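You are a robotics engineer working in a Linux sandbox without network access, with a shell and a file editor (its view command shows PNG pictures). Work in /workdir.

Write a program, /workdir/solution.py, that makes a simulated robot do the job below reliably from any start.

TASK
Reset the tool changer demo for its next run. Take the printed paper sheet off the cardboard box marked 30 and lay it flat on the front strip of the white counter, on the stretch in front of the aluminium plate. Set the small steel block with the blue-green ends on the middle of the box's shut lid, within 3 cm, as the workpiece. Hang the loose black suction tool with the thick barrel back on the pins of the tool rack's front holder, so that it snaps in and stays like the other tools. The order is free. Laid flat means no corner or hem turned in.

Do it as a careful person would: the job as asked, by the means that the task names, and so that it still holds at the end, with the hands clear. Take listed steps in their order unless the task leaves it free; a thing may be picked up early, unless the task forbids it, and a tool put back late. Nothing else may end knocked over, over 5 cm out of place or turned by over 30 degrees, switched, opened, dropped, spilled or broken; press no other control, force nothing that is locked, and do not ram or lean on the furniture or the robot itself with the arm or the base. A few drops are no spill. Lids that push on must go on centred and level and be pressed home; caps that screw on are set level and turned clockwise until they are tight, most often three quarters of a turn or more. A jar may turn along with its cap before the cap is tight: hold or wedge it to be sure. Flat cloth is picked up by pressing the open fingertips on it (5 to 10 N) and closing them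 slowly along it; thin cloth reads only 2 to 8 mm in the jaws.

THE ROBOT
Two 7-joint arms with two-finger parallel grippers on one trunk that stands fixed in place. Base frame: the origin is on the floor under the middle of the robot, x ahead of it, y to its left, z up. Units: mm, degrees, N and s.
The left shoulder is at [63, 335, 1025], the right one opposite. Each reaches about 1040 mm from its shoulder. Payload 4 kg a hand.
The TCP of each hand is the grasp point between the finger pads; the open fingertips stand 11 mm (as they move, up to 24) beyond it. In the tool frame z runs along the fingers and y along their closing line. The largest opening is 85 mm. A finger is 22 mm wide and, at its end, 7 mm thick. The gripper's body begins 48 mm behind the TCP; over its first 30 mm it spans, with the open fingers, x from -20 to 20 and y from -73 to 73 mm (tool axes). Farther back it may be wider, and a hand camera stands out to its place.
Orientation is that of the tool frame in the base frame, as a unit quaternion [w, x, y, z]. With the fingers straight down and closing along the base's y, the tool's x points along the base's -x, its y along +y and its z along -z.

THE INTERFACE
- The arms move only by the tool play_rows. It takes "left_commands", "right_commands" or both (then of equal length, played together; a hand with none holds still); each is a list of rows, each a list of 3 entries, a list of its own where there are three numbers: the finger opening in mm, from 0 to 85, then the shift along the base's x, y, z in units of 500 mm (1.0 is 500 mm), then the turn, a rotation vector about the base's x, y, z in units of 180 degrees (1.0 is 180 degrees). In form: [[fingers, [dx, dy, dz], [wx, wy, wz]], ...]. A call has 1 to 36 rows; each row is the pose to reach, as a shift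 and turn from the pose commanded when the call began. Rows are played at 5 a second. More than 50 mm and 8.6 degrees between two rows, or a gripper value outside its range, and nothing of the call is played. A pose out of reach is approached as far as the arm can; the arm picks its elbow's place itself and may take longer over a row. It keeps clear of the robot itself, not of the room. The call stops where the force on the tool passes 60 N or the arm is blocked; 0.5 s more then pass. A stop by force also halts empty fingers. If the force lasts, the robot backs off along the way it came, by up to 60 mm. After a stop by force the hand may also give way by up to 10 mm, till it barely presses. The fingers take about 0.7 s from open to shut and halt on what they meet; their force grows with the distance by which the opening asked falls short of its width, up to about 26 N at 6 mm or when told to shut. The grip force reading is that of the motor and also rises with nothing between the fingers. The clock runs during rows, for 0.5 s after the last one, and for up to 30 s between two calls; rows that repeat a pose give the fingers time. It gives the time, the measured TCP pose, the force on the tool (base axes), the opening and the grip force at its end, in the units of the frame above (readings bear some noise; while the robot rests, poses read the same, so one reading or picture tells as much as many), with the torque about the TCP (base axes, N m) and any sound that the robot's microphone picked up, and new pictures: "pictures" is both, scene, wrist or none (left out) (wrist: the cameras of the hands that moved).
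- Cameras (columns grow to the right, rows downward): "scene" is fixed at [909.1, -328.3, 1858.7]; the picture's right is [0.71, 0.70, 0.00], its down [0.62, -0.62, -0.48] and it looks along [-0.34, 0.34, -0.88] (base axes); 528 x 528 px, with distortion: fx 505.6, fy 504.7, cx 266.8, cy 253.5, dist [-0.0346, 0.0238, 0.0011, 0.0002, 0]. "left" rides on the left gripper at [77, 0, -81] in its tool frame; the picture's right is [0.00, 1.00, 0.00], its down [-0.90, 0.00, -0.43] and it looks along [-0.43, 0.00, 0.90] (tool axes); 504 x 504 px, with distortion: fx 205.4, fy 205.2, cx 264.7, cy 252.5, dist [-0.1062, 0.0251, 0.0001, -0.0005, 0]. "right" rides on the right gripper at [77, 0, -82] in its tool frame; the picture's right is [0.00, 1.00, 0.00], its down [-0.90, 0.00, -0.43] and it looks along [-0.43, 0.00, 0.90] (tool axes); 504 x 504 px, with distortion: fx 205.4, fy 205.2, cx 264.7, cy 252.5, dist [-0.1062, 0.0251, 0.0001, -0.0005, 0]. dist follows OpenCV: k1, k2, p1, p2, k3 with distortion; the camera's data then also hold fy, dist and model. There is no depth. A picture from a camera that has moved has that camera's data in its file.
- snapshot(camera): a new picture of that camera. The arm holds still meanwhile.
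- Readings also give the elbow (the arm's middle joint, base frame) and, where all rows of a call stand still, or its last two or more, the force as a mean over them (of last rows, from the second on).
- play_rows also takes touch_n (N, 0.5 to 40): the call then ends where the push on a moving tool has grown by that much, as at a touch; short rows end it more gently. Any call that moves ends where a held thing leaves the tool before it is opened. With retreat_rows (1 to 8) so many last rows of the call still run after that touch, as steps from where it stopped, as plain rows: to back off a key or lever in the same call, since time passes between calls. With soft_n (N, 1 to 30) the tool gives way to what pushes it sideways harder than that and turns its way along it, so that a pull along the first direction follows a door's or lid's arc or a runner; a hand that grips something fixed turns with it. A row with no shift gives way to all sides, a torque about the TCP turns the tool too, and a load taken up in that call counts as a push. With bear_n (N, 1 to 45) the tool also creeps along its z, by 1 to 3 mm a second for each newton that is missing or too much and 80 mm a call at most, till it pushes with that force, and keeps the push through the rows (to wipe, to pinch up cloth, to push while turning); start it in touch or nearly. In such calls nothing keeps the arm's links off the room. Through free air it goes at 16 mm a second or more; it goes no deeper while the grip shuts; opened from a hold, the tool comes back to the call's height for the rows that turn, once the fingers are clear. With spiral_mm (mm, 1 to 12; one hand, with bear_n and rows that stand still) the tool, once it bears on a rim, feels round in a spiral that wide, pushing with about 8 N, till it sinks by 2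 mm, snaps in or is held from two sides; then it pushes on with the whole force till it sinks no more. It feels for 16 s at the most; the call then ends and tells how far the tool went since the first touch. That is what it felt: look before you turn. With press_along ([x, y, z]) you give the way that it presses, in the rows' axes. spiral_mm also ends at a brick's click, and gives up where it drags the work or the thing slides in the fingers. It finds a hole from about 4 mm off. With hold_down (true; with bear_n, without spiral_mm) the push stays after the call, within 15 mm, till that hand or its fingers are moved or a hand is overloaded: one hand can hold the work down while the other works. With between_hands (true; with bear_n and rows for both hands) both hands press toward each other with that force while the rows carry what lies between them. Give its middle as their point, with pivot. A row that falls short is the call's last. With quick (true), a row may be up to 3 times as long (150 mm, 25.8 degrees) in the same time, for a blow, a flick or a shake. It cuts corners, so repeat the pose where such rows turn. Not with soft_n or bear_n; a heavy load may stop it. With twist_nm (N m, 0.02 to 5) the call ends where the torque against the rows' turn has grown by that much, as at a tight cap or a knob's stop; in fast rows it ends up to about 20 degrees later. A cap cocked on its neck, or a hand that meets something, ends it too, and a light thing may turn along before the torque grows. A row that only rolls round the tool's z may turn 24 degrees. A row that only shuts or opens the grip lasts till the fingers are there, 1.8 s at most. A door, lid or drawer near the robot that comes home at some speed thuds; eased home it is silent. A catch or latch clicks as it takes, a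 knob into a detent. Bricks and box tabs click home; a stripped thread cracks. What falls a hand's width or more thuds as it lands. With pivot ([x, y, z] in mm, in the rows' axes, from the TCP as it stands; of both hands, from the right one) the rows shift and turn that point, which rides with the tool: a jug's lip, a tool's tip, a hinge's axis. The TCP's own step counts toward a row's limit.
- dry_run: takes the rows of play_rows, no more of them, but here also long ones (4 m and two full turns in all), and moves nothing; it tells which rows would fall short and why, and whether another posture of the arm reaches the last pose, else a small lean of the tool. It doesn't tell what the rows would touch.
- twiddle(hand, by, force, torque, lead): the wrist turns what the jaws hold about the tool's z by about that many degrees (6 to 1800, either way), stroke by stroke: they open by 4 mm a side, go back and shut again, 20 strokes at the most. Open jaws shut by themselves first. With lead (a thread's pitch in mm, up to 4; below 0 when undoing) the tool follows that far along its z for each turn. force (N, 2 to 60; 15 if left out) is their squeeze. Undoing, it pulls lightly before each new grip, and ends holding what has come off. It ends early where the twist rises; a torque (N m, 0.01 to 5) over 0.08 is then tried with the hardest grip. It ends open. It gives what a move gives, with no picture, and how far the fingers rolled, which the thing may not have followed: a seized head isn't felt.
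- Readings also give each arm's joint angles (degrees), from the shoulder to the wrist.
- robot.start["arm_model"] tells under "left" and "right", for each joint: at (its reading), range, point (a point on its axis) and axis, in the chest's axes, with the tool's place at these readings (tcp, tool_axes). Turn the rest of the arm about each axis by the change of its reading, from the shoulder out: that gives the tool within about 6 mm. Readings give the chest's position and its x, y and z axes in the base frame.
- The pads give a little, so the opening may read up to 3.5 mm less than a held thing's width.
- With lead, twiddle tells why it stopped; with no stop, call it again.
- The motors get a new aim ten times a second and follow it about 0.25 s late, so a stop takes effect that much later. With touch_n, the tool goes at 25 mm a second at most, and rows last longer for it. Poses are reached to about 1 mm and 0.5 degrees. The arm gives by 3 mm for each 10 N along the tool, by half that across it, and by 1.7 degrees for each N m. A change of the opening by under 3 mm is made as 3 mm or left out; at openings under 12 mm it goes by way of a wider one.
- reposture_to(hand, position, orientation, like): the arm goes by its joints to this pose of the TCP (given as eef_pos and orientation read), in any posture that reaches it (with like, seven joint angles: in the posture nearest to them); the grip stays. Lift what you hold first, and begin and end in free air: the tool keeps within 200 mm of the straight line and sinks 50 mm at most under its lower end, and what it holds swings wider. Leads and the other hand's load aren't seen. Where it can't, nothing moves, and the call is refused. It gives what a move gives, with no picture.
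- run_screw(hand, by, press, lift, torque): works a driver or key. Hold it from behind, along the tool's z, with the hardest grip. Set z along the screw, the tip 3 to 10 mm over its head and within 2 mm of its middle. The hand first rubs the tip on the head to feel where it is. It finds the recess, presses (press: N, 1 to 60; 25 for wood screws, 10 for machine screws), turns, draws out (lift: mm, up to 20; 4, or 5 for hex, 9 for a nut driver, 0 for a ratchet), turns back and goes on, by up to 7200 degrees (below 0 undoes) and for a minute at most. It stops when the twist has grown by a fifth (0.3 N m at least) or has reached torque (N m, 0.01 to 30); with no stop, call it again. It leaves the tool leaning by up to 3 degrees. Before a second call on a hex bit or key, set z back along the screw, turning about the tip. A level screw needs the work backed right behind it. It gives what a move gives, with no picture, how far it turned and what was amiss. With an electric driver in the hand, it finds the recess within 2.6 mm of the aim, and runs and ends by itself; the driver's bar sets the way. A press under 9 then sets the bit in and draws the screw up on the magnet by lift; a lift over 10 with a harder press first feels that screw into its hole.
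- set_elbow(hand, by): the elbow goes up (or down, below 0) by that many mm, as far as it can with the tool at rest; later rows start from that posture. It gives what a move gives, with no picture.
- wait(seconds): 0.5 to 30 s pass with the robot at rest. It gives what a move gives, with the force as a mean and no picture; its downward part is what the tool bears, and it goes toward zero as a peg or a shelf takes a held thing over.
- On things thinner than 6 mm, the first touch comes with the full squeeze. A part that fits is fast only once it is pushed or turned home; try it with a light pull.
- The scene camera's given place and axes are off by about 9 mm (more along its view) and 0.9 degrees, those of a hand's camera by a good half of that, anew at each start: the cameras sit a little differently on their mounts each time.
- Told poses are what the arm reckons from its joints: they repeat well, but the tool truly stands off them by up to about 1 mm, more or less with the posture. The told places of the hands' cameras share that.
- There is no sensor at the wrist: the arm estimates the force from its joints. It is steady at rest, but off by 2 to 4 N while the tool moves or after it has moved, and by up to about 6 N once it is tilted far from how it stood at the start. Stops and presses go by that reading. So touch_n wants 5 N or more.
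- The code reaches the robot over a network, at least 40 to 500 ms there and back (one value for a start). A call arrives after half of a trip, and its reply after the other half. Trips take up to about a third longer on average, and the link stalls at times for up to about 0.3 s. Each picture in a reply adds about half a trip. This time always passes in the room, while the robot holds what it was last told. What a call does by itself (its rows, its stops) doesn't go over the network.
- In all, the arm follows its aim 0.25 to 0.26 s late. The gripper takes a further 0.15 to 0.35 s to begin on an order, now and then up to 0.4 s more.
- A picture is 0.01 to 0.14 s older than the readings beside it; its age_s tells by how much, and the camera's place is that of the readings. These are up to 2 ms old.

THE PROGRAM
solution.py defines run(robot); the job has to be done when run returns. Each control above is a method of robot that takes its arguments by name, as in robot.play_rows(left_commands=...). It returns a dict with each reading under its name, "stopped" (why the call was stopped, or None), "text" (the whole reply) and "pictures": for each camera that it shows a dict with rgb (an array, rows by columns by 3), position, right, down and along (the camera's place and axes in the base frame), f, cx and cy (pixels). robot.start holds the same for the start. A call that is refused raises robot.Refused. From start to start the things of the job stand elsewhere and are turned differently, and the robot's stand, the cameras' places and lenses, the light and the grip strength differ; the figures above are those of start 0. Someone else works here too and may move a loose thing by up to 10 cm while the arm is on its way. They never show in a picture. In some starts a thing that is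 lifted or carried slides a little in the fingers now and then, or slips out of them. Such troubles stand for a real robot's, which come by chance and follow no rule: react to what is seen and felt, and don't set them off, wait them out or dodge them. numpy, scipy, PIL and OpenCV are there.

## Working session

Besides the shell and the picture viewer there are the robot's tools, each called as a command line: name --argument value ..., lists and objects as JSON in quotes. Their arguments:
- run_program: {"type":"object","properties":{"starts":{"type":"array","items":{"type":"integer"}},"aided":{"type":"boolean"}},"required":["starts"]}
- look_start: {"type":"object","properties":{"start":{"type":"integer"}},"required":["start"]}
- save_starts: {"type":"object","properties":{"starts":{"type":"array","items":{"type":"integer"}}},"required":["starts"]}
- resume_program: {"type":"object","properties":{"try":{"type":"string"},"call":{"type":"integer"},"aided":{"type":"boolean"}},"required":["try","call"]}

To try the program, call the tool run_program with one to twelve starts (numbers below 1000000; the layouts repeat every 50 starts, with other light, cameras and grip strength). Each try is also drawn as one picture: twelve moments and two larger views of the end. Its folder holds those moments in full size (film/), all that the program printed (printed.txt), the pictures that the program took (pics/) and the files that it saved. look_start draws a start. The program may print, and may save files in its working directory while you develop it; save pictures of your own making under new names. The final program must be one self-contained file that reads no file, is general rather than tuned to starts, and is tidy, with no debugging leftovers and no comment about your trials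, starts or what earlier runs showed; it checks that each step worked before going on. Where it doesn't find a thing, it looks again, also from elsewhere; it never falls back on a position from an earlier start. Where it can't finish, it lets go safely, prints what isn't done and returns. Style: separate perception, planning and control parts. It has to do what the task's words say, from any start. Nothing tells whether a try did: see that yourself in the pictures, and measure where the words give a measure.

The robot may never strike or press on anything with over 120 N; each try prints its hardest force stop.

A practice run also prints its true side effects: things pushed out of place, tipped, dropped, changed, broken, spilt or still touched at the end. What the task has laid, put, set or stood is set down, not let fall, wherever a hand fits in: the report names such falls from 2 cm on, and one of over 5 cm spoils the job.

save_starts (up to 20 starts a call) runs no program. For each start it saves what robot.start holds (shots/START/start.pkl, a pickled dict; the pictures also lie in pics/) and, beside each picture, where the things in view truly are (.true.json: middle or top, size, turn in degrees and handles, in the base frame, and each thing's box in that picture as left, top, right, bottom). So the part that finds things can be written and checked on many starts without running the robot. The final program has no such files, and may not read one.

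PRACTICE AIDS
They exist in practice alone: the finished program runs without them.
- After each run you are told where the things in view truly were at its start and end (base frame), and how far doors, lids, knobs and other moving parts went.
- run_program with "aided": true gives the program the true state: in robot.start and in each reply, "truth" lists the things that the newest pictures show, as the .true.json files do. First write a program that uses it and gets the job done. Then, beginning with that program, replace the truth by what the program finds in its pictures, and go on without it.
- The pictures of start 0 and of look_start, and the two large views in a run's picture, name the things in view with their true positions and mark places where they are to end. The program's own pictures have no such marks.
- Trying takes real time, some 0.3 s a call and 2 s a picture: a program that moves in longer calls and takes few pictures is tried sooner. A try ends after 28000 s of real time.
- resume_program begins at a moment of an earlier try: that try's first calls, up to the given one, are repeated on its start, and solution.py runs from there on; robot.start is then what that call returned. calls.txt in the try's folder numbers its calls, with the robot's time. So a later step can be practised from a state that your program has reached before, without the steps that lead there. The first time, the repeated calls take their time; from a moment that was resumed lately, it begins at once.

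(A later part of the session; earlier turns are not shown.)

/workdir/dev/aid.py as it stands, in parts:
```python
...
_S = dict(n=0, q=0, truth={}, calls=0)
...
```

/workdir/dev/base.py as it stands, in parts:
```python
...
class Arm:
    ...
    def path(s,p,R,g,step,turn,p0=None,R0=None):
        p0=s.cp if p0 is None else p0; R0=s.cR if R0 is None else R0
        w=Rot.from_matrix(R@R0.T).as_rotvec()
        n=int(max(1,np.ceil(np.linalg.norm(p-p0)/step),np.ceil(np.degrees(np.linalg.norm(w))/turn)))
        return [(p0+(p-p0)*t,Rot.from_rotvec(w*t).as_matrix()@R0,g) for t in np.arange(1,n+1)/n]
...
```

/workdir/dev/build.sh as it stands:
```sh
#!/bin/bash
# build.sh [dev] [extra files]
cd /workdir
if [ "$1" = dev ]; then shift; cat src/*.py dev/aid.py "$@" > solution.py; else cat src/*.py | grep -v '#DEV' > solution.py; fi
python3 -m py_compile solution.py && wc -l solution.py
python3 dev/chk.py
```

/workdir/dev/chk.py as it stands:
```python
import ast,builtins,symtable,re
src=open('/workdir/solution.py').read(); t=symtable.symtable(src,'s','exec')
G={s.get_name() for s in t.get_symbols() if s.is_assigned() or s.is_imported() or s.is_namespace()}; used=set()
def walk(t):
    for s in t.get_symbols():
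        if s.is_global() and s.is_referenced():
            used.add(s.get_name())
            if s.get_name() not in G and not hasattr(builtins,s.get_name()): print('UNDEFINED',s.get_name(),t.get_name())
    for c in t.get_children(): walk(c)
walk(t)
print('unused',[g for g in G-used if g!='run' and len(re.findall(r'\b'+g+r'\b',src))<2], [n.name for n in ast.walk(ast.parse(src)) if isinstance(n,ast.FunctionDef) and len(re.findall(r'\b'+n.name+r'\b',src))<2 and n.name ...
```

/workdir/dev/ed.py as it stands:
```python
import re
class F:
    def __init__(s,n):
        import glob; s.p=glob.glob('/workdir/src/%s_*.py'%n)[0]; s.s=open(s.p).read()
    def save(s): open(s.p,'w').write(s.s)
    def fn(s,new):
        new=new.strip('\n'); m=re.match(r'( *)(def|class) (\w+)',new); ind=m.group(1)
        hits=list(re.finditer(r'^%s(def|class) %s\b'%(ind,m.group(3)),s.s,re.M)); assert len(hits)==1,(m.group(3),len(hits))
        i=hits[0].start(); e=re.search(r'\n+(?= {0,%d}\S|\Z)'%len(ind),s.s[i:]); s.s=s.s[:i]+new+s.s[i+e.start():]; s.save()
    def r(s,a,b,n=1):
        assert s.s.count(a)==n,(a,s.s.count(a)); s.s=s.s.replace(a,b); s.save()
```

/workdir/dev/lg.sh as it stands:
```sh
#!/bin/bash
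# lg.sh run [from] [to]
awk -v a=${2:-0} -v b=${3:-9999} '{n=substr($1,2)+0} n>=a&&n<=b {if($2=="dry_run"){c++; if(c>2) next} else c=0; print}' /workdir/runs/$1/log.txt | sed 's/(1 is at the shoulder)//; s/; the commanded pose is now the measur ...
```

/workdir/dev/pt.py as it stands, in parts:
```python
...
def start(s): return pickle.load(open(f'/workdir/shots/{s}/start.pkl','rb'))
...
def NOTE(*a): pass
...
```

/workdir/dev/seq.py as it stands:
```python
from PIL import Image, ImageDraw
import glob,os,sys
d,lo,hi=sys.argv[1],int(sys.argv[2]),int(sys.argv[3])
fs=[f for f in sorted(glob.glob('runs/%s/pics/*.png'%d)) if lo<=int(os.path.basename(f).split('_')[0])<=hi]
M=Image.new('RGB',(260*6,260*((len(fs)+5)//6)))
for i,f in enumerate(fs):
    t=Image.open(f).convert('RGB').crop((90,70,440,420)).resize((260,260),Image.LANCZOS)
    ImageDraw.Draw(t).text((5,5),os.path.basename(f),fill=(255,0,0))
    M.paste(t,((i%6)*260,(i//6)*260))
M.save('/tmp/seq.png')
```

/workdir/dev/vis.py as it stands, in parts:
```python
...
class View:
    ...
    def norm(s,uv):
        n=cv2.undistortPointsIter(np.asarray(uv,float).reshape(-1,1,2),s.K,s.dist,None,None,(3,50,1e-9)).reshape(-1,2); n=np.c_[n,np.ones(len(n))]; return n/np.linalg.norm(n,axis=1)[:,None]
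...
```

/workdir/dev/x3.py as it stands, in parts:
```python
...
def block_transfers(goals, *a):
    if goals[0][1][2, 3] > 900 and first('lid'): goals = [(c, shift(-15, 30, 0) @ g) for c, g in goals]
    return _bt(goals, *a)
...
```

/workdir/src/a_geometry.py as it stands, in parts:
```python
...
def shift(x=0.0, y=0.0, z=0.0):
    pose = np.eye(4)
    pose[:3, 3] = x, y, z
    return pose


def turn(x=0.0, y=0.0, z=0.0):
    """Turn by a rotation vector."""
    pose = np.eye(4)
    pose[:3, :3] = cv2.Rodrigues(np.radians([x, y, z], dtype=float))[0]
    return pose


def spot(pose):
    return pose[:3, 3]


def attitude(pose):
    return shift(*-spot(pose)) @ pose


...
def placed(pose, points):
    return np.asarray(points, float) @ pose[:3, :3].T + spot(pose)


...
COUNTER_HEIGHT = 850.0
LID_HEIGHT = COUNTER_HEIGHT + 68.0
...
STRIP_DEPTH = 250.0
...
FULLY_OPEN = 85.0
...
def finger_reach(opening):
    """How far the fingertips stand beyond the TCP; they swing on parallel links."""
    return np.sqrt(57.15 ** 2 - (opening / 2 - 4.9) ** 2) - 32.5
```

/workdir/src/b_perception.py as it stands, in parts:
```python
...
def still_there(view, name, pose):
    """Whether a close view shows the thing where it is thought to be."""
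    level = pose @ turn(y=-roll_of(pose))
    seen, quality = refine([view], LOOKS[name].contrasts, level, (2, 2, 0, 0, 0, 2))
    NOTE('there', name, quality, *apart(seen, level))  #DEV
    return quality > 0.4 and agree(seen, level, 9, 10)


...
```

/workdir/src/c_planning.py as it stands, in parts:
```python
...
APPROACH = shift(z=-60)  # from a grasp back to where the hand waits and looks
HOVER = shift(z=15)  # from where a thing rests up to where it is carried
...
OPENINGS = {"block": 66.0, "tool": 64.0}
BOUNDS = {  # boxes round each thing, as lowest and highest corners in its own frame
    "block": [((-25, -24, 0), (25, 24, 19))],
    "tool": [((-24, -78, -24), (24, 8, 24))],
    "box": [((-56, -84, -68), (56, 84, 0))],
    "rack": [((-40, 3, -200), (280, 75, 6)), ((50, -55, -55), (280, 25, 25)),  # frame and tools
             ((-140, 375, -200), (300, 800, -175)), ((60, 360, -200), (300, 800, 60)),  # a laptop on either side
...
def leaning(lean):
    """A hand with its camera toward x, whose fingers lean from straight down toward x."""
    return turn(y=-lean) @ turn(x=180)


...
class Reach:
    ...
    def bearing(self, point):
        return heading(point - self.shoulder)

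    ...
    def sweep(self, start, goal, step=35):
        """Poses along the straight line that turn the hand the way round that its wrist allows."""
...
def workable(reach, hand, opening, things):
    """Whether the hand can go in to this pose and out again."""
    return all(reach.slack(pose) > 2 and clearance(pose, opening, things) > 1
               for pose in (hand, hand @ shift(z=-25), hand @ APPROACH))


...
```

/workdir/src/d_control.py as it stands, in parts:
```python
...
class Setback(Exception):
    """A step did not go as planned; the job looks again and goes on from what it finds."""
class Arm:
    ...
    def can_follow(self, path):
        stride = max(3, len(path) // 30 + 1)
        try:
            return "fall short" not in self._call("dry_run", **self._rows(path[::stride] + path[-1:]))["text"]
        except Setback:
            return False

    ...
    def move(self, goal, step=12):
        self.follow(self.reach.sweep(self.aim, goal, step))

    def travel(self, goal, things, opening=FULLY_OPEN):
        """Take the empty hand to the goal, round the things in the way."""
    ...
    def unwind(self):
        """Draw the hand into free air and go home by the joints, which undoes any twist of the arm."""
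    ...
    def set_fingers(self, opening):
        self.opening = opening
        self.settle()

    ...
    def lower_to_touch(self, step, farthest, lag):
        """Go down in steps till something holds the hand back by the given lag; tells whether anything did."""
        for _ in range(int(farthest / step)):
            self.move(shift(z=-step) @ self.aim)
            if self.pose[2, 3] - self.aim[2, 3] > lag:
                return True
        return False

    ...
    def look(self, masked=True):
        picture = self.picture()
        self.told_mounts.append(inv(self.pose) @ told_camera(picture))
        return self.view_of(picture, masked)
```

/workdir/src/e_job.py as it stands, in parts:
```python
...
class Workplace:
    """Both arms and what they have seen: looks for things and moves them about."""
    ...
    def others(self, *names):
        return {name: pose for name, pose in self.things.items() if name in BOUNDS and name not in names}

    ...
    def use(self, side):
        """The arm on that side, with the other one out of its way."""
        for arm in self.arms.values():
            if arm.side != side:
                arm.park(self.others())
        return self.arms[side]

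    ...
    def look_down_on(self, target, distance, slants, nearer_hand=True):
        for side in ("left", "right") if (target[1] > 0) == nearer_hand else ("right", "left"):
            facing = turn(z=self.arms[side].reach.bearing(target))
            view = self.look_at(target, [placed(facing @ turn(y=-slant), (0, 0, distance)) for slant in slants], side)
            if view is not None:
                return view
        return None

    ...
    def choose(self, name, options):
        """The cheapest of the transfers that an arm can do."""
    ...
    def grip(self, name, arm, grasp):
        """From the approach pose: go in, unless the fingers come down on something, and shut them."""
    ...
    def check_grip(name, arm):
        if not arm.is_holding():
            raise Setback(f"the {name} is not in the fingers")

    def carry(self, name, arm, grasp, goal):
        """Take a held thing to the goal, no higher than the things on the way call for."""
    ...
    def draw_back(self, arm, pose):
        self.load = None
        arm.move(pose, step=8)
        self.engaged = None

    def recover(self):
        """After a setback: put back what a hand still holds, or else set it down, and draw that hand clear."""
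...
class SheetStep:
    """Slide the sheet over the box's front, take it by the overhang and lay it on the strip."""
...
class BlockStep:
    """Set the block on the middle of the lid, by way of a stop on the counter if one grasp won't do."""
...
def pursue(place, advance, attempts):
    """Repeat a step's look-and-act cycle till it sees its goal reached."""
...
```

```bash
cd /workdir && cat dev/aid.py dev/fault.py dev/sm.py; sed -n 150,190p runs/035_start2035/calls.txt | tr '\n' ';'; sed -n 60,92p src/b_perception.py
```

```text
# ---- development aids
import pickle as _pk, time as _tm
np.set_printoptions(precision=1, suppress=True, linewidth=200)
_S = dict(n=0, q=0, truth={}, calls=0)
_log = open('log.txt', 'w'); _jl = open('joints.txt', 'w')
def VEC(T): return np.r_[spot(T), turn_vector(T)]
def LOG(q): _S['q'] = q; _S.setdefault('qs', []).append(round(float(q), 2))
def NOTE(*a):
    if isinstance(a[0], Transfer): a = ('transfer', a[0].cost, a[0].side, VEC(a[0].grasp @ turn(x=180)), VEC(a[0].goal))
    _log.write('[%d] ' % _S['calls'] + ' '.join('%.2f' % x if isinstance(x, (float, np.floating)) else str(x) for x in a) + '\n'); _log.flush()
_print = print
def print(*a): _print(*a); NOTE('>>', *a)
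def TRUE(name):
    t = _S['truth'].get({'sheet': 'printed paper sheet', 'box': 'box top', 'block': 'small sample block', 'tool': 'suction tool', 'rack': 'front tool holder'}[name])
    return t and (t.get('centre') or t.get('top'), t.get('yaw'), t.get('tilt'))
def CHECK(name, pose):
    qs, _S['qs'] = _S.get('qs'), []
    if pose is None: return NOTE('see', name, None, 'pic', _S['n'] - 1, qs)
    c = placed(pose, {'tool': (0, -35, 0), 'block': (0, 0, 9), 'rack': placed(SEAT_TILT, (0, 4, -36))}.get(name, (0, 0, 0))); t = TRUE(name)
    NOTE('see', name, 'pic', _S['n'] - 1, qs, c, 'yaw', heading(pose[:3, 1]) - 90, *(('roll', roll_of(pose), 'pitch', np.degrees(np.arcsin(pose[2, 1]))) if name == 'tool' else ()), *(('err', c - t[0], t[1:]) if t else ()))
_view_of = Arm.view_of
def _v(self, picture, masked=True):
    v = _view_of(self, picture, masked)
    _pk.dump(dict(picture=picture, camera=v.camera, hand=v.camera @ inv(self.mount) if masked else None, opening=self.width, truth=_S['truth']), open('v%02d.pkl' % _S['n'], 'wb')); _S['n'] += 1
    return v
Arm.view_of = _v
class _Robot:
    def __init__(s, r): s.r = r; s.start = r.start; s.Refused = r.Refused
    def __getattr__(s, k):
        def f(**a):
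            _S['calls'] += 1; o = getattr(s.r, k)(**a)
            if o.get('truth'): _S['truth'] = {t['name']: t for t in o['truth']}
            _S.setdefault('all', {}).update(_S['truth'])
            x = [l for l in o['text'].split('\n') if not l.startswith(('left_', 'right_', 'chest', 'truth', 'clock')) and any(w in l for w in ('heard', 'stop', 'short', 'out of reach', 'left the', 'slid', 'slip'))]
            if x: NOTE(k, ' | '.join(x)[:260])
            F = max([norm(o[h + '_contact_force']) for h in ('left', 'right') if h + '_contact_force' in o] + [0])
            if F > 14: NOTE('force', F)
            if k in ('play_rows', 'reposture_to'):
                h = a.get('hand') or ('left' if 'left_commands' in a else 'right')
                _jl.write('[%d] %s %s %s %s w %s\n' % (_S['calls'], h, np.array(o[h + '_eef_pos']).round(), np.array(o[h + '_joint angles']).round(), np.array(o[h + '_elbow']).round(), o[h + '_grip_width'])); _jl.flush()
            return o
        return f
_run = run
def run(robot):
    _run(_Robot(robot)); NOTE('cpu', _tm.process_time()); A = _S['all']
    if 'suction tool' in A and 'box top' in A:
        H = np.array(A['front tool holder']['centre']); P, B, T = A['printed paper sheet'], A['small sample block'], A['suction tool']
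        NOTE('final', P['centre'] - H + (268, -140, 178), P['top_z'], P['lies_open'], np.subtract(B['centre'], A['box top']['top']), B['tilt'], T['centre'] - H, T['tilt'])

_F = {502: {('sheet', 2): 0.3, ('tool', 1): 0.5}, 501: {('sheet', 2): 1.0, ('tool', 2): 0.5, ('block', 1): 0.92}}
_N = {}
_follow = Arm.follow
def _f(self, path):
    ctx = _S.get('ctx')
    if ctx:
        _N[ctx] = _N.get(ctx, 0) + 1; frac = _S['F'].get((ctx, _N[ctx]))
        if frac is not None:
            _S['ctx'] = None; _follow(self, path[:max(1, int(len(path) * frac))]); NOTE('>>', 'FAULT', ctx, spot(self.aim))
            if ctx == 'sheet': self.set_fingers(8); self.move(self.aim @ shift(z=-30), step=30)
            else: self.set_fingers(self.width + 9)
            self.opening = 0
            raise Setback('injected')
    _follow(self, path)
Arm.follow = _f
def _wrap(cls, fn, ctx):
    old = getattr(cls, fn)
    def g(self, *a):
        _S['ctx'] = ctx or a[0]
        try: return old(self, *a)
        finally: _S['ctx'] = None
    setattr(cls, fn, g)
_wrap(Workplace, 'carry', None); _wrap(SheetStep, 'lay_down', 'sheet')
_run0 = _run
def _run(robot):
    _S['F'] = _F.get(round(sum(robot.start['left_eef_pos'][:2])), {}); NOTE('faults', _S['F']); _run0(robot)
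import sys,re,glob
for f in sorted(glob.glob(f'/workdir/runs/{sys.argv[1]}*/log.txt')):
    o=[]
    for l in open(f):
        n,l=l.strip().split(' ',1); l=re.sub(' +',' ',l); w=l.split()
        if w[0]=='edge': o.append('edge %s %s'%(w[1],re.search(r'\[ ?([\d.]+)',l).group(1)))
        elif w[0] in('overhang','pinch'): o.append(w[0][:2]+w[1][:-1])
        elif w[0]=='transfer': o.append('T'+w[2][0]+w[1][:-3])
        elif w[0]=='grip': o.append('g'+w[1][:-1])
        elif w[0]=='down': o.append('dn'+w[1][:-3])
        elif w[0]=='feel' and float(w[4])<11.5: o.append('feel(%s)'%' '.join(x[:-1] for x in w[1:]))
        elif w[0]=='push': last=w[1]
        elif w[0]=='seated': o.append('push'+last+l[6:])
        elif w[0]=='hung': o.append(l)
        elif w[0]=='final': o.append('\n     '+l)
        elif 'heard' in l: o.append(n+l.split('heard:')[1][:12])
        elif w[0]=='force' and float(w[1])>26: o.append(n+'F'+w[1])
        elif w[0]=='>>' and w[1]!='Done:': o.append(n+'<'+' '.join(w[2:]).replace('stopped in ','').replace('; the commanded pose is now the measured one','')[:70]+'>')
    print(f.split('/')[-2],' '.join(o))
150 268.9 s dry_run;151 274.7 s play_rows;152 275.0 s dry_run;153 278.4 s play_rows;154 278.6 s snapshot;155 279.5 s dry_run;156 281.9 s play_rows;157 282.1 s snapshot;158 282.9 s dry_run;159 283.2 s dry_run;160 286.0 s play_rows;161 286.3 s snapshot;162 289.1 s play_rows;163 291.4 s play_rows;164 294.3 s play_rows;165 295.2 s play_rows;166 296.6 s play_rows;167 298.6 s play_rows;168 301.1 s play_rows;169 301.4 s dry_run;170 305.2 s play_rows;171 305.5 s snapshot;172 306.3 s dry_run;173 308.7 s play_rows;174 309.0 s snapshot;175 309.8 s dry_run;176 310.1 s dry_run;177 313.6 s play_rows;178 313.8 s snapshot;179 316.6 s play_rows;180 318.4 s play_rows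;181 320.0 s play_rows;182 322.6 s play_rows;183 324.0 s play_rows;184 325.4 s play_rows;185 327.2 s play_rows;186 329.5 s play_rows;187 329.9 s dry_run;188 333.1 s play_rows;189 333.4 s snapshot;190 334.3 s dry_run;    """The dark green lid."""
    across, along = np.linspace(-0.9, 0.9, 8) * BOX_HALF[:, None]
    half = [border("pine", lattice(BOX_HALF[0], along, 0), (1, 0, 0), (2, 6, 14)),
            border("pine", lattice(across, BOX_HALF[1], 0), (0, 1, 0), (2, 6, 14))]
    return Look(half + moved(turn(z=180), half), LID_HEIGHT, "pine", (0, 0, 0), 30, 0.4)


def block_look():
    end = lattice(21, (-10, -3, 3, 10), 17.5)
    one_end = [
        contrast("teal", end, [(-12, 0, 0), (22, 0, -12)]),
        contrast("teal", end, [np.sign(end) * (0, 22, 0)], 0.5),
        outline("teal", (17.5, 24.3), (-15, 15), 18, (2, 3.3), 0.5),
        Contrast("bare", lattice((-24, -8, 8, 24), 44, 5), end, 0.5),
        Contrast("bare", lattice(46, (-30, -10, 10, 30), 5), end, 0.5),
    ]
    return Look(one_end + moved(turn(z=180), one_end), COUNTER_HEIGHT, "teal", (21, 0, 15), 6, 0.56)


def block_on_lid_look():
    """On the dark green lid the block shows as a gap in the green, with two blue ends."""
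    across = (-15, -5, 5, 15)
    ends, sides = lattice((-21, 21), (-10, -3, 3, 10), 17.5), lattice(across, (-23.5, 23.5), 19)
    return Look([
        Contrast("pine", lattice((-38, 38), across, 14), lattice((-12, 12), across, 19), 1),
        border("pine", sides, np.sign(sides) * (0, -1, 0), (3, 8, 14)),
        contrast("blue", ends, [np.sign(ends) * (14, 0, 0), np.sign(ends) * (4, 22, 0)]),
        contrast("teal", ends, [np.sign(ends) * (-12, 0, 0)]),
    ], LID_HEIGHT, "blue", (0, 0, 19), 14, 0.45)


def tool_look():
    flank = lattice(24, (-64, -56, -48, -40, -6, -1, 4), 0)
```

```bash
cd /workdir && cp -r src dev/src_v034 && python3 - <<'E'
import sys; sys.path.insert(0,'dev')
from ed import F
c=F('c')
c.r('''def room_round(points, things):
    """Each point's distance from the counter or the nearest of the given things."""
    room = points[:, 2] - COUNTER_HEIGHT
    for name, pose in things.items():
        local = placed(inv(pose), points)
        for low, high in BOUNDS[name]:
            room = np.minimum(room, norm(local - np.clip(local, low, high), axis=1))
    return room
''','''def fingertip_press(lean, opening):
    """A leaning hand whose fingertips rest on the origin."""
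    return leaning(lean) @ shift(8, 0, -finger_reach(opening))


def distance_to(points, things):
    """Each point's distance from the nearest of the given things."""
    distance = np.full(len(points), np.inf)
    for name, pose in things.items():
        local = placed(inv(pose), points)
        for low, high in BOUNDS[name]:
            distance = np.minimum(distance, norm(local - np.clip(local, low, high), axis=1))
    return distance


def room_round(points, things):
    return np.minimum(points[:, 2] - COUNTER_HEIGHT, distance_to(points, things))
''')
c.r('''def tool_transfers(tool, places):''','''def way_into_open(block, strip, things):
    """The short shift that takes the block farthest from the things round it and from the counter's edge."""
    ways = np.array([placed(turn(z=angle), (35, 0, 0)) for angle in range(0, 360, 15)])
    from_edge = placed(inv(strip), spot(block) + ways)[:, 0] + STRIP_DEPTH / 2
    return ways[np.minimum(distance_to(spot(block) + ways, things), from_edge).argmax()]


def tool_transfers(tool, places):''')
e=F('e')
e.r('''        """The cheapest of the transfers that an arm can do."""''','''        """The cheapest of the transfers that an arm can do, or None."""''')
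e.r('''                    return option
        for arm in self.arms.values():
            arm.unwind()
        raise Setback(f"no hand can take the {name} where it lies")
''','''                    return option
        return None

    def approach(self, name, arm, hand, opening):
        """Stop short of a hand pose at the thing, and make sure by a last look that it is still in its place."""
        pose = self.things[name]
        arm.travel(hand @ APPROACH, self.others(), opening)
        if not still_there(arm.look(), f"{name} on lid" if pose[2, 3] > LID_HEIGHT - 5 else name, pose):
            raise Setback(f"the {name} is no longer where it was")

    def drag(self, name, arm, press, way, gap, lag):
        """From a gap over the pressing pose, lower the fingertips onto the thing and draw it along."""
        self.engaged = arm
        arm.move(shift(z=gap) @ press)
        if not arm.lower_to_touch(step=1, farthest=gap + 6, lag=lag):
            raise Setback(f"the fingertips did not meet the {name}")
        NOTE('drag', name, arm.pose[2, 3] - press[2, 3], way)  #DEV
        arm.move(shift(*way) @ arm.aim, step=2)
        self.things[name] = shift(*way) @ self.things[name]
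        self.draw_back(arm, shift(z=30) @ arm.aim)

    def free_block(self):
        """Draw the block away under shut fingertips if it lies on the counter too near something else."""
        block, things = self.things["block"], self.others("block")
        if block[2, 3] > LID_HEIGHT - 5 or distance_to([spot(block)], things)[0] > 75:
            return
        for swing, lean, arm in product((0, 35, -35), (35, 20, 50), self.arms.values()):
            facing = turn(z=arm.reach.bearing(spot(block)) + swing)
            press = shift(*spot(block)) @ shift(z=19) @ facing @ fingertip_press(lean, 0)
            if workable(arm.reach, press, 0, things) and arm.can_follow(arm.reach.sweep(arm.aim, press)):
                self.approach("block", self.use(arm.side), press, OPENINGS["block"])
                arm.set_fingers(0)
                self.drag("block", arm, press, way_into_open(block, self.strip, things), gap=22, lag=2.8)
                return
''')
e.fn('''
    def pick(self, name, arm, grasp):
        """Grip the thing and lift it a little."""
        self.approach(name, arm, self.things[name] @ grasp, OPENINGS[name])
        self.grip(name, arm, grasp)
        arm.move(HOVER @ arm.aim, step=6)
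        self.check_grip(name, arm)
''')
e.r('''        option = self.choose(name, options)
        NOTE(option)  #DEV
''','''        option = self.choose(name, options)
        if option is None:
            for arm in self.arms.values():
                arm.unwind()
            if name == "block":
                self.free_block()
            raise Setback(f"no hand could take the {name} where it lay")
        NOTE(option)  #DEV
''')
e.fn('''
    def slide(self, point, way):
        """Rest two fingertips on the sheet, lightly enough not to crease it, and draw it along."""
        arm = self.place.use("left")
        press = shift(*point) @ attitude(self.place.strip) @ fingertip_press(35, FULLY_OPEN)
        self.place.approach("sheet", arm, press, FULLY_OPEN)
        self.place.drag("sheet", arm, press, way, gap=6, lag=1.25)
''')
e.r('self.slide(sheet, look, spot(sheet),','self.slide(spot(sheet),')
e.r('self.slide(sheet, "sheet on lid", spot(sheet)','self.slide(spot(sheet)')
E
cat > dev/drops.py <<'E'

def _run(robot):
    rng = np.random.default_rng(int(abs(sum(robot.start['left_eef_pos']) * 1000 + robot.start['pictures']['left']['f'] * 1000)))
    place = Workplace(robot)
    pursue(place, place.survey, 3); pursue(place, SheetStep(place).advance, 8)
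    ok = pursue(place, BlockStep(place).advance, 14)
    for k in range(5):
        if not ok: break
        def drop():
            box = place.things['box']; facing = shift(*spot(box)) @ attitude(place.strip)
            off = rng.uniform(-85, -55); goal = facing @ shift(off, rng.uniform(-10, 10)) @ turn(z=rng.uniform(-20, 20))
            o = place.choose('block', block_transfers([(0, goal)]))
            arm = place.use(o.side); place.pick('block', arm, o.grasp); place.carry('block', arm, o.grasp, HOVER @ o.goal)
            arm.set_fingers(arm.width + rng.uniform(4, 8)); arm.opening = 0
            place.load = None; place.recover()
            place.look_down_on(spot(place.things['block']), 230, (40, 50, 60))
            t = _S['all']['small sample block']
            NOTE('DROP', k, off, 'pic', _S['n'] - 1, np.subtract(t['centre'], spot(box)) + (0, 0, 68), t['yaw'], t['tilt'])
            return True
        if not pursue(place, drop, 1): NOTE('nodrop')
        ok = pursue(place, BlockStep(place).advance, 12)
        t = _S['all']['small sample block']
        NOTE('RESULT', ok, np.subtract(t['centre'], spot(place.things['box'])), t['tilt'])
    pursue(place, place.park_both, 3)
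_print = lambda *a: None
E
dev/build.sh dev dev/drops.py
```

```text
1480 solution.py
unused [] []
```

run_program --starts '[35,38,41,45,2,24]' --aided true

```text
start 35: the program ran to its end; ended at 1267 s after 807 calls; force stops 0; side effects: sample small tipped; sample small was dropped, not set down; picture: runs/036_start35/film.png
truly, at the start (base frame, mm): printed paper sheet middle [745.0, 95.0, 918.0], its own corners [[691.0, 177.0, 918.0], [692.0, 13.0, 920.0], [799.0, 13.0, 918.0], [798.0, 178.0, 919.0]], 100% lying open; counter front strip top [505.0, 120.0, 850.0], turned -90.0 degrees; small sample block middle [518.0, -168.0, 859.0], turned 161.0 degrees; box top top [746.0, 95.0, 918.0], turned -90.0 degrees; front tool holder middle [773.0, -90.0, 1028.0], turned 87.0 degrees
truly, at the end (base frame, mm): printed paper sheet middle [519.0, 51.0, 850.0], its own corners [[464.0, 133.0, 851.0], [466.0, -32.0, 853.0], [573.0, -31.0, 850.0], [571.0, 134.0, 851.0]], 100% lying open; counter front strip top [505.0, 120.0, 850.0], turned -90.0 degrees; small sample block middle [621.0, 3.0, 875.0], turned 157.0 degrees; box top top [745.0, 95.0, 918.0], turned -90.0 degrees; front tool holder middle [773.0, -90.0, 1028.0], turned 87.0 degrees; suction tool middle [670.0, -266.0, 874.0], turned -90.0 degrees; grey laptop network plug middle [695.0, -477.0, 862.0], turned 1.0 degrees; demo flyer middle [485.0, -680.0, 850.0], its own corners [[400.0, -777.0, 850.0], [547.0, -792.0, 850.0], [569.0, -583.0, 850.0], [422.0, -568.0, 850.0]], 100% lying open; grey laptop ctrl key middle [722.0, -512.0, 873.0], slid to -0.0 (shut 0.0, open 2.0)
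truly, parts that move: white cardboard box lid turns from 0 (shut) to 165 (open) degrees: -0 at the start, -0 to -0 on the way, -0 at the end; grey laptop ctrl key slides from 0 (shut) to 2 (open) mm: -0 at the start, -0 to -0 on the way, -0 at the end; grey laptop caps key slides from 0 (shut) to 2 (open) mm: -0 at the start, -0 to -0 on the way, -0 at the end; grey laptop grave key slides from 0 (shut) to 2 (open) mm: -0 at the start, -0 to -0 on the way, -0 at the end; dark laptop right key slides from 0 (shut) to 2 (open) mm: -0 at the start, -0 to -0 on the way, -0 at the end; dark laptop down key slides from 0 (shut) to 2 (open) mm: -0 at the start, -0 to -0 on the way, -0 at the end; dark laptop end key slides from 0 (shut) to 2 (open) mm: -0 at the start, -0 to -0 on the way, -0 at the end; dark laptop up key slides from 0 (shut) to 2 (open) mm: -0 at the start, -0 to -0 on the way, -0 at the end

start 38: the program ran to its end; ended at 983 s after 499 calls; force stops 0; side effects: none; picture: runs/036_start38/film.png
truly, at the start (base frame, mm): printed paper sheet middle [845.0, 145.0, 918.0], its own corners [[791.0, 227.0, 918.0], [792.0, 63.0, 920.0], [899.0, 63.0, 918.0], [898.0, 228.0, 919.0]], 100% lying open; counter front strip top [605.0, 170.0, 850.0], turned -90.0 degrees; small sample block middle [575.0, -146.0, 859.0], turned -64.0 degrees; box top top [846.0, 145.0, 918.0], turned -90.0 degrees; front tool holder middle [873.0, -40.0, 1028.0], turned 87.0 degrees
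truly, at the end (base frame, mm): printed paper sheet middle [618.0, 102.0, 850.0], its own corners [[559.0, 181.0, 850.0], [570.0, 17.0, 852.0], [676.0, 24.0, 850.0], [666.0, 188.0, 851.0]], 100% lying open; counter front strip top [605.0, 170.0, 850.0], turned -90.0 degrees; small sample block middle [844.0, 145.0, 927.0], turned -164.0 degrees; box top top [845.0, 145.0, 918.0], turned -90.0 degrees; front tool holder middle [873.0, -40.0, 1028.0], turned 87.0 degrees; demo flyer middle [585.0, -630.0, 850.0], its own corners [[500.0, -727.0, 850.0], [647.0, -742.0, 850.0], [669.0, -533.0, 850.0], [522.0, -518.0, 850.0]], 100% lying open
truly, parts that move: white cardboard box lid turns from 0 (shut) to 165 (open) degrees: -0 at the start, -0 to -0 on the way, -0 at the end; grey laptop ctrl key slides from 0 (shut) to 2 (open) mm: -0 at the start, -0 to -0 on the way, -0 at the end; grey laptop shift key slides from 0 (shut) to 2 (open) mm: -0 at the start, -0 to -0 on the way, -0 at the end; dark laptop right key slides from 0 (shut) to 2 (open) mm: -0 at the start, -0 to -0 on the way, -0 at the end; dark laptop down key slides from 0 (shut) to 2 (open) mm: -0 at the start, -0 to -0 on the way, -0 at the end; dark laptop end key slides from 0 (shut) to 2 (open) mm: -0 at the start, -0 to -0 on the way, -0 at the end; dark laptop up key slides from 0 (shut) to 2 (open) mm: -0 at the start, -0 to -0 on the way, -0 at the end; dark laptop left key slides from 0 (shut) to 2 (open) mm: -0 at the start, -0 to -0 on the way, -0 at the end

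start 41: the program ran to its end; ended at 687 s after 386 calls; force stops 0; side effects: none; picture: runs/036_start41/film.png
truly, at the start (base frame, mm): printed paper sheet middle [795.0, 145.0, 918.0], its own corners [[741.0, 227.0, 918.0], [742.0, 63.0, 920.0], [849.0, 63.0, 918.0], [848.0, 228.0, 919.0]], 100% lying open; counter front strip top [555.0, 170.0, 850.0], turned -90.0 degrees; small sample block middle [619.0, -226.0, 859.0], turned -164.0 degrees; box top top [796.0, 145.0, 918.0], turned -90.0 degrees; front tool holder middle [823.0, -40.0, 1028.0], turned 87.0 degrees
truly, at the end (base frame, mm): printed paper sheet middle [563.0, 97.0, 850.0], its own corners [[504.0, 175.0, 850.0], [516.0, 10.0, 852.0], [623.0, 18.0, 850.0], [610.0, 183.0, 851.0]], 100% lying open; counter front strip top [555.0, 170.0, 850.0], turned -90.0 degrees; small sample block middle [796.0, 145.0, 927.0], turned 179.0 degrees; box top top [795.0, 145.0, 918.0], turned -90.0 degrees; front tool holder middle [823.0, -40.0, 1028.0], turned 87.0 degrees; demo flyer middle [535.0, -630.0, 850.0], its own corners [[450.0, -727.0, 850.0], [597.0, -742.0, 850.0], [619.0, -533.0, 850.0], [472.0, -518.0, 850.0]], 100% lying open
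truly, parts that move: white cardboard box lid turns from 0 (shut) to 165 (open) degrees: -0 at the start, -0 to -0 on the way, -0 at the end; grey laptop ctrl key slides from 0 (shut) to 2 (open) mm: -0 at the start, -0 to -0 on the way, -0 at the end; dark laptop right key slides from 0 (shut) to 2 (open) mm: -0 at the start, -0 to -0 on the way, -0 at the end; dark laptop down key slides from 0 (shut) to 2 (open) mm: -0 at the start, -0 to -0 on the way, -0 at the end; dark laptop end key slides from 0 (shut) to 2 (open) mm: -0 at the start, -0 to -0 on the way, -0 at the end; dark laptop up key slides from 0 (shut) to 2 (open) mm: -0 at the start, -0 to -0 on the way, -0 at the end; dark laptop left key slides from 0 (shut) to 2 (open) mm: -0 at the start, -0 to -0 on the way, -0 at the end; dark laptop shift key slides from 0 (shut) to 2 (open) mm: -0 at the start, -0 to -0 on the way, -0 at the end

start 45: the program ran to its end; ended at 448 s after 263 calls; force stops 0; side effects: none; picture: runs/036_start45/film.png
truly, at the start (base frame, mm): printed paper sheet middle [795.0, 95.0, 918.0], its own corners [[741.0, 177.0, 918.0], [742.0, 13.0, 920.0], [849.0, 13.0, 918.0], [848.0, 178.0, 919.0]], 100% lying open; counter front strip top [555.0, 120.0, 850.0], turned -90.0 degrees; small sample block middle [544.0, -386.0, 859.0], turned -153.0 degrees; box top top [796.0, 95.0, 918.0], turned -90.0 degrees; front tool holder middle [823.0, -90.0, 1028.0], turned 87.0 degrees
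truly, at the end (base frame, mm): printed paper sheet middle [567.0, 51.0, 850.0], its own corners [[513.0, 133.0, 850.0], [514.0, -32.0, 852.0], [621.0, -31.0, 850.0], [620.0, 134.0, 851.0]], 100% lying open; counter front strip top [555.0, 120.0, 850.0], turned -90.0 degrees; small sample block middle [743.0, 88.0, 927.0], turned -5.0 degrees; box top top [795.0, 95.0, 918.0], turned -90.0 degrees; front tool holder middle [823.0, -90.0, 1028.0], turned 87.0 degrees; suction tool middle [720.0, -266.0, 874.0], turned -90.0 degrees; demo flyer middle [535.0, -680.0, 850.0], its own corners [[450.0, -777.0, 850.0], [597.0, -792.0, 850.0], [619.0, -583.0, 850.0], [472.0, -568.0, 850.0]], 100% lying open
truly, parts that move: white cardboard box lid turns from 0 (shut) to 165 (open) degrees: -0 at the start, -0 to -0 on the way, -0 at the end; grey laptop ctrl key slides from 0 (shut) to 2 (open) mm: -0 at the start, -0 to -0 on the way, -0 at the end; dark laptop right key slides from 0 (shut) to 2 (open) mm: -0 at the start, -0 to -0 on the way, -0 at the end; dark laptop down key slides from 0 (shut) to 2 (open) mm: -0 at the start, -0 to -0 on the way, -0 at the end; dark laptop end key slides from 0 (shut) to 2 (open) mm: -0 at the start, -0 to -0 on the way, -0 at the end; dark laptop up key slides from 0 (shut) to 2 (open) mm: -0 at the start, -0 to -0 on the way, -0 at the end; dark laptop left key slides from 0 (shut) to 2 (open) mm: -0 at the start, -0 to -0 on the way, -0 at the end; dark laptop shift key slides from 0 (shut) to 2 (open) mm: -0 at the start, -0 to -0 on the way, -0 at the end

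start 2: the program ran to its end; ended at 636 s after 390 calls; force stops 0; side effects: none; picture: runs/036_start2/film.png
truly, at the start (base frame, mm): printed paper sheet middle [845.0, 95.0, 918.0], its own corners [[791.0, 177.0, 918.0], [792.0, 13.0, 920.0], [899.0, 13.0, 918.0], [898.0, 178.0, 919.0]], 100% lying open; counter front strip top [605.0, 120.0, 850.0], turned -90.0 degrees; small sample block middle [659.0, -365.0, 859.0], turned -138.0 degrees; box top top [846.0, 95.0, 918.0], turned -90.0 degrees; front tool holder middle [873.0, -90.0, 1028.0], turned 87.0 degrees
truly, at the end (base frame, mm): printed paper sheet middle [618.0, 49.0, 850.0], its own corners [[565.0, 132.0, 850.0], [564.0, -33.0, 852.0], [671.0, -34.0, 850.0], [672.0, 131.0, 851.0]], 100% lying open; counter front strip top [605.0, 120.0, 850.0], turned -90.0 degrees; small sample block middle [844.0, 95.0, 927.0], turned -149.0 degrees; box top top [846.0, 95.0, 918.0], turned -90.0 degrees; front tool holder middle [873.0, -90.0, 1028.0], turned 87.0 degrees
truly, parts that move: white cardboard box lid turns from 0 (shut) to 165 (open) degrees: -0 at the start, -0 to -0 on the way, -0 at the end; grey laptop ctrl key slides from 0 (shut) to 2 (open) mm: -0 at the start, -0 to -0 on the way, -0 at the end; dark laptop right key slides from 0 (shut) to 2 (open) mm: -0 at the start, -0 to -0 on the way, -0 at the end; dark laptop down key slides from 0 (shut) to 2 (open) mm: -0 at the start, -0 to -0 on the way, -0 at the end; dark laptop end key slides from 0 (shut) to 2 (open) mm: -0 at the start, -0 to -0 on the way, -0 at the end; dark laptop up key slides from 0 (shut) to 2 (open) mm: -0 at the start, -0 to -0 on the way, -0 at the end; dark laptop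 left key slides from 0 (shut) to 2 (open) mm: -0 at the start, -0 to -0 on the way, -0 at the end; dark laptop pgdn key slides from 0 (shut) to 2 (open) mm: -0 at the start, -0 to -0 on the way, -0 at the end

start 24: the program ran to its end; ended at 682 s after 554 calls; force stops 0; side effects: none; picture: runs/036_start24/film.png
truly, at the start (base frame, mm): printed paper sheet middle [845.0, 95.0, 918.0], its own corners [[791.0, 177.0, 918.0], [792.0, 13.0, 920.0], [899.0, 13.0, 918.0], [898.0, 178.0, 919.0]], 100% lying open; counter front strip top [605.0, 120.0, 850.0], turned -90.0 degrees; small sample block middle [598.0, -361.0, 859.0], turned 117.0 degrees; box top top [846.0, 95.0, 918.0], turned -90.0 degrees; front tool holder middle [873.0, -90.0, 1028.0], turned 87.0 degrees
truly, at the end (base frame, mm): printed paper sheet middle [617.0, 49.0, 850.0], its own corners [[564.0, 132.0, 850.0], [563.0, -33.0, 852.0], [670.0, -34.0, 850.0], [671.0, 131.0, 851.0]], 100% lying open; counter front strip top [605.0, 120.0, 850.0], turned -90.0 degrees; small sample block middle [598.0, -361.0, 859.0], turned 117.0 degrees; box top top [845.0, 95.0, 918.0], turned -90.0 degrees; front tool holder middle [873.0, -90.0, 1028.0], turned 87.0 degrees
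truly, parts that move: white cardboard box lid turns from 0 (shut) to 165 (open) degrees: -0 at the start, -0 to -0 on the way, -0 at the end; grey laptop ctrl key slides from 0 (shut) to 2 (open) mm: -0 at the start, -0 to -0 on the way, -0 at the end; grey laptop shift key slides from 0 (shut) to 2 (open) mm: -0 at the start, -0 to -0 on the way, -0 at the end; dark laptop right key slides from 0 (shut) to 2 (open) mm: -0 at the start, -0 to -0 on the way, -0 at the end; dark laptop down key slides from 0 (shut) to 2 (open) mm: -0 at the start, -0 to -0 on the way, -0 at the end; dark laptop end key slides from 0 (shut) to 2 (open) mm: -0 at the start, -0 to -0 on the way, -0 at the end; dark laptop up key slides from 0 (shut) to 2 (open) mm: -0 at the start, -0 to -0 on the way, -0 at the end; dark laptop left key slides from 0 (shut) to 2 (open) mm: -0 at the start, -0 to -0 on the way, -0 at the end
```

```bash
cd /workdir && for d in runs/036*; do echo == $d; grep -E "DROP|RESULT|>>|drag block|nodrop|force" $d/log.txt | sed 's/; the commanded pose.*//' | cut -d' ' -f2- | uniq -c | cut -c5-130; done
```

```text
== runs/036_start2
  1 DROP 0 -84.31 pic 20 [-91.8  -1.5   9. ] -164.00 0
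  1 RESULT True [ 0.6 -0.6  9. ] 0
  1 >> Setback: the block is no longer where it was.
  1 nodrop
  1 RESULT True [ 0.4 -0.8  9. ] 0
  1 >> Setback: the block is no longer where it was.
  1 nodrop
  1 RESULT True [ 0.9 -0.4  9. ] 0
  1 DROP 3 -59.92 pic 30 [-160.1  139.6    9. ] 84.00 180
  1 RESULT True [ 0.6 -0.9  9. ] 0
  1 DROP 4 -63.25 pic 49 [-125.4  -82.9    9. ] -123.00 0
  1 RESULT True [-1.1 -0.7  9. ] 0
== runs/036_start24
 14 >> Setback: no free way for the left hand.
== runs/036_start35
  1 >> Setback: the block is no longer where it was.
  1 DROP 0 -75.89 pic 23 [-217.7   28.5   10. ] 135.00 0
  1 RESULT True [ 1.2 -0.7  9. ] 0
  1 DROP 1 -64.56 pic 31 [-123.8  -92.7   25. ] 157.00 90
 12 >> Setback: the block is nowhere to be seen.
  1 RESULT False [-123.   -92.4  -43. ] 90
== runs/036_start38
  1 DROP 0 -71.31 pic 20 [-86.7 117.9   9. ] 93.00 0
  1 RESULT True [ 0.5 -0.3  9. ] 0
  1 DROP 1 -70.55 pic 26 [ -78.5 -102.3   12. ] 62.00 7
  1 RESULT True [2.3 0.7 9. ] 0
  1 DROP 2 -57.18 pic 32 [-117.7  -90.3    9. ] -144.00 0
  1 RESULT True [ 0.5 -0.1  9. ] 0
  1 DROP 3 -66.39 pic 38 [-193.5   31.9   10. ] 3.00 180
  1 RESULT True [-0.8  0.   9. ] 0
  1 DROP 4 -80.72 pic 50 [-247.8  -36.    10. ] -87.00 180
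  1 >> Setback: the block is no longer where it was.
  1 RESULT True [-0.2 -0.3  9. ] 180
== runs/036_start41
  1 DROP 0 -69.73 pic 20 [-222.3  -23.1   10. ] -128.00 0
  1 RESULT True [-0.7  1.   9. ] 0
  1 DROP 1 -63.09 pic 28 [-94.7 -77.    9. ] 76.00 0
  1 >> Setback: the block is not in the fingers.
  1 RESULT True [-0.3  0.3  9. ] 0
  1 DROP 2 -57.48 pic 37 [-123.3   85.3    9. ] -60.00 0
  1 RESULT True [0.6 0.2 9. ] 0
  1 DROP 3 -72.38 pic 43 [-102.4  -90.8    9. ] 138.00 0
  1 RESULT True [-0.5 -0.2  9. ] 0
  1 DROP 4 -83.82 pic 49 [-89.5 -10.2   9. ] -172.00 0
  1 RESULT True [ 0.4 -0.2  9. ] 0
== runs/036_start45
  1 DROP 0 -72.34 pic 20 [-197.8   -6.3   10. ] 26.00 0
  1 RESULT True [1.2 0.3 9. ] 0
  1 DROP 1 -55.04 pic 26 [-53.8  -6.7  77. ] -5.00 0
 12 >> Setback: the block is no longer where it was.
  1 RESULT False [-54.   -6.2   9. ] 0
```

```bash
cd /workdir && dev/lg.sh 036_start24 50 112 | cut -c1-230; grep left runs/036_start24/joints.txt | sed -n '26,60p'
```

```text
[50] see block None pic 12 [0.53]
[53] see sheet pic 13 [0.83] [811.1 96.5 918. ] yaw -0.56 err [1.1 0.5 0. ] 
[53] see box pic 13 [0.81] [844.4 94.8 918. ] yaw 0.30 err [-0.6 -0.2 0. ] (-90.0, None)
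[53] overhang 31.27
[62] pinch 1.20
[76] see sheet pic 14 [0.3, 0.84] [616.8 49.7 850. ] yaw -0.33 err [-0.2 0.7 0. ] 
[79] see box pic 15 [0.71] [845.5 95. 918. ] yaw 0.23 err [0.5 0. 0. ] (-90.0, None)
[79] see block None pic 15 [0.3]
[99] dry_run left (row 10: the arm would meet the other arm; short by 102.0 mm and 3.0 degrees; no clear posture reaches the last pose from here; it does with the tool tu
[100] dry_run left (row 9: the arm would meet the other arm; short by 18.0 mm and 1.0 degrees; no clear posture reaches the last pose from here; it does with the tool tur
[112] >> Setback: no free way for the left hand.
[63] left [742.  96. 954.] [ 19.  43. -17. 102. 127.  43. -49.] [ 331.  243. 1335.] w 1.2
[64] left [570.  50. 961.] [ 32.  33. -23. 119. 111.  56. -52.] [ 255.  215. 1379.] w 1.2
[65] left [560.  51. 911.] [ 34.  40. -22. 122. 117.  60. -62.] [ 283.  184. 1350.] w 1.2
[66] left [554.  51. 875.] [ 31.  40. -23. 119. 110.  50. -54.] [ 292.  199. 1350.] w 1.2
[67] left [559.  51. 880.] [ 30.  39. -23. 118. 110.  49. -52.] [ 290.  202. 1353.] w 16.4
[68] left [562.  50. 884.] [ 25.  36. -24. 111.  90.  39. -28.] [ 284.  230. 1367.] w 24.6
[69] left [565.  51. 884.] [ 15.  38. -36. 102.  70.  43.  -4.] [ 312.  269. 1357.] w 30.4
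[70] left [565.  51. 883.] [ 10.  43. -42.  92.  56.  51.  14.] [ 339.  290. 1337.] w 30.4
[71] left [565.  50. 881.] [  7.  48. -47.  82.  46.  61.  27.] [ 368.  301. 1310.] w 30.4
[72] left [526.  51. 882.] [  7.  44. -47.  89.  46.  58.  22.] [ 349.  302. 1330.] w 30.4
[73] left [525.  50. 942.] [  6.  41. -51.  84.  42.  66.  26.] [ 330.  312. 1347.] w 30.4
[75] left [528. 117. 911.] [ 35.  21.  13. 128.  29. -11. -29.] [ 190.  247. 1416.] w 85.0
[78] left [737. 128. 984.] [ 31.  34.  21. 106.  23. -22. -30.] [ 269.  213. 1371.] w 85.0
[81] left [ 400.  380. 1150.] [-71. -18. -37. 103. -26.  72.  38.] [   9.  203. 1423.] w 85.0
[82] left [ 400.  380. 1150.] [-71. -18. -37. 103. -26.  72.  38.] [   9.  203. 1423.] w 85.0
[83] left [ 400.  380. 1150.] [  1. -14.  10. 104.  -2.  65.  10.] [ -42.  337. 1433.] w 85.0
[90] left [ 498. -485.  934.] [60. 65. -6. 38.  9. 27. -4.] [ 255.    2. 1202.] w 85.0
[93] left [ 400.  380. 1150.] [ -2. -14.   8. 104.  -3.  65.  11.] [ -42.  331. 1433.] w 85.0
[105] left [ 400.  380. 1150.] [ -2. -14.   8. 104.  -3.  65.  11.] [ -42.  331. 1433.] w 85.0
[106] left [ 400.  380. 1150.] [ -0. -14.  10. 104.  -2.  65.  10.] [ -42.  335. 1433.] w 85.0
[114] left [738. 128. 984.] [  4.  35. -19. 105. -21. -21.  29.] [ 301.  320. 1369.] w 85.0
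[117] left [ 400.  380. 1150.] [  4. -14.  12. 105.  -1.  65.  10.] [ -43.  342. 1433.] w 85.0
[124] left [ 498. -485.  935.] [61. 65. -4. 38.  7. 27. -3.] [ 252.   -0. 1202.] w 85.0
[127] left [ 400.  380. 1150.] [  2. -14.  12. 105.  -1.  65.  10.] [ -44.  340. 1432.] w 85.0
[139] left [ 400.  380. 1150.] [  2. -14.  12. 105.  -1.  65.  10.] [ -44.  340. 1433.] w 85.0
[140] left [ 400.  380. 1150.] [  2. -14.  12. 105.  -1.  65.  10.] [ -44.  340. 1433.] w 85.0
[148] left [738. 129. 984.] [  4.  35. -19. 105. -22. -22.  29.] [ 302.  321. 1369.] w 85.0
[151] left [ 400.  380. 1150.] [  4. -14.  12. 105.  -1.  65.   9.] [ -44.  343. 1432.] w 85.0
[158] left [ 497. -485.  935.] [61. 65. -4. 38.  6. 27. -3.] [ 251.    0. 1203.] w 85.0
[161] left [ 400.  381. 1150.] [  3. -14.  12. 104.  -1.  65.   9.] [ -43.  341. 1433.] w 85.0
[173] left [ 400.  380. 1150.] [  3. -14.  12. 104.  -1.  65.   9.] [ -43.  341. 1433.] w 85.0
[174] left [ 400.  380. 1150.] [  1. -14.  10. 104.  -2.  65.  10.] [ -42.  337. 1433.] w 85.0
[182] left [738. 128. 984.] [  4.  35. -18. 105. -20. -21.  27.] [ 301.  318. 1370.] w 85.0
[185] left [ 400.  380. 1150.] [  3. -14.  12. 105.  -1.  65.   9.] [ -44.  340. 1432.] w 85.0
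[192] left [ 498. -485.  934.] [60. 65. -5. 38.  8. 27. -3.] [ 253.    1. 1202.] w 85.0
```

```bash
cd /workdir && dev/lg.sh 036_start24 0 30 | cut -c1-200; awk '{n=substr($1,2)+0} n>=79 && n<=114' runs/036_start24/joints.txt;  awk '{n=substr($1,2)+0} n>=79 && n<=101' runs/036_start24/log.txt | cut -c1-250; python3 dev/seq.py 036_start24 85 150
```

```text
[10] see rack pic 3 [0.53, -0.06, 0.53, -0.11, 0.43] [ 860. -103.6 1028. ] yaw 7.93 err [-13. -13.6 -0. ] (87.0, 45)
[10] see tool pic 3 [0.56] [ 770.3 -266.4 874. ] yaw -183.63 roll -0.00 pitch 0.00
[10] see block pic 3 [0.47] [ 544. -573.9 859. ] yaw -158.53 err [ -54. -212.9 0. ] (117.0, 0)
[10] see sheet pic 3 [0.58] [846.3 96.5 918. ] yaw 0.41 err [1.3 1.5 0. ] 
[10] see box pic 3 [0.58] [846.3 96.5 918. ] yaw 0.41 err [0.3 1.5 0. ] (-90.0, None)
[15] see rack pic 4 [0.73] [ 872.4 -88.8 1028. ] yaw -2.92 err [-0.6 1.2 -0. ] (87.0, 45)
[18] see rack pic 5 [0.81] [ 872.7 -89.2 1028. ] yaw -3.36 err [-0.3 0.8 -0. ] (87.0, 45)
[21] see rack pic 6 [0.84] [ 872.8 -89.3 1027.3] yaw -3.27 err [-0.2 0.7 -0.7] (87.0, 45)
[24] see rack pic 7 [0.79] [ 872.9 -89.4 1027.3] yaw -3.27 err [-0.1 0.6 -0.7] (87.0, 45)
[27] edge 0.91 [469.3 -35.9 850. 0. 0. -0.1]
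[81] left [ 400.  380. 1150.] [-71. -18. -37. 103. -26.  72.  38.] [   9.  203. 1423.] w 85.0
[82] left [ 400.  380. 1150.] [-71. -18. -37. 103. -26.  72.  38.] [   9.  203. 1423.] w 85.0
[83] left [ 400.  380. 1150.] [  1. -14.  10. 104.  -2.  65.  10.] [ -42.  337. 1433.] w 85.0
[85] right [ 441. -523.  970.] [-11.  11.  20. 112.  -7.  42.   8.] [ 139. -351. 1438.] w 85.0
[88] right [ 400. -380. 1150.] [  0. -14.  10. 105.  -2.  65.  10.] [ -43. -336. 1433.] w 85.0
[90] left [ 498. -485.  934.] [60. 65. -6. 38.  9. 27. -4.] [ 255.    2. 1202.] w 85.0
[93] left [ 400.  380. 1150.] [ -2. -14.   8. 104.  -3.  65.  11.] [ -42.  331. 1433.] w 85.0
[95] right [ 398. -552. 1020.] [-13.   4.  22. 110.  -3.  51.   4.] [  92. -343. 1444.] w 85.0
[98] right [ 400. -380. 1150.] [ -0. -14.  10. 104.  -2.  65.  10.] [ -43. -335. 1433.] w 85.0
[105] left [ 400.  380. 1150.] [ -2. -14.   8. 104.  -3.  65.  11.] [ -42.  331. 1433.] w 85.0
[106] left [ 400.  380. 1150.] [ -0. -14.  10. 104.  -2.  65.  10.] [ -42.  335. 1433.] w 85.0
[114] left [738. 128. 984.] [  4.  35. -19. 105. -21. -21.  29.] [ 301.  320. 1369.] w 85.0
[79] see box pic 15 [0.71] [845.5  95.  918. ] yaw 0.23 err [0.5 0.  0. ] (-90.0, None)
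[79] see block None pic 15 [0.3]
[99] dry_run left hand would fall short: row 10, 11 (row 10: the arm would meet the other arm; short by 102.0 mm and 3.0 degrees; no clear posture reaches the last pose from here; it does with the tool turned by [-7.0, -11.0, 8.0] degrees about the b
[100] dry_run left hand would fall short: row 9, 10, 11 (row 9: the arm would meet the other arm; short by 18.0 mm and 1.0 degrees; no clear posture reaches the last pose from here; it does with the tool turned by [-7.0, -11.0, 8.0] degrees about the
[101] dry_run left hand would fall short: row 10, 11 (row 10: the arm would meet the other arm; short by 73.0 mm and 2.0 degrees; no clear posture reaches the last pose from here; it does with the tool turned by [-7.0, -11.0, 8.0] degrees about the b
```

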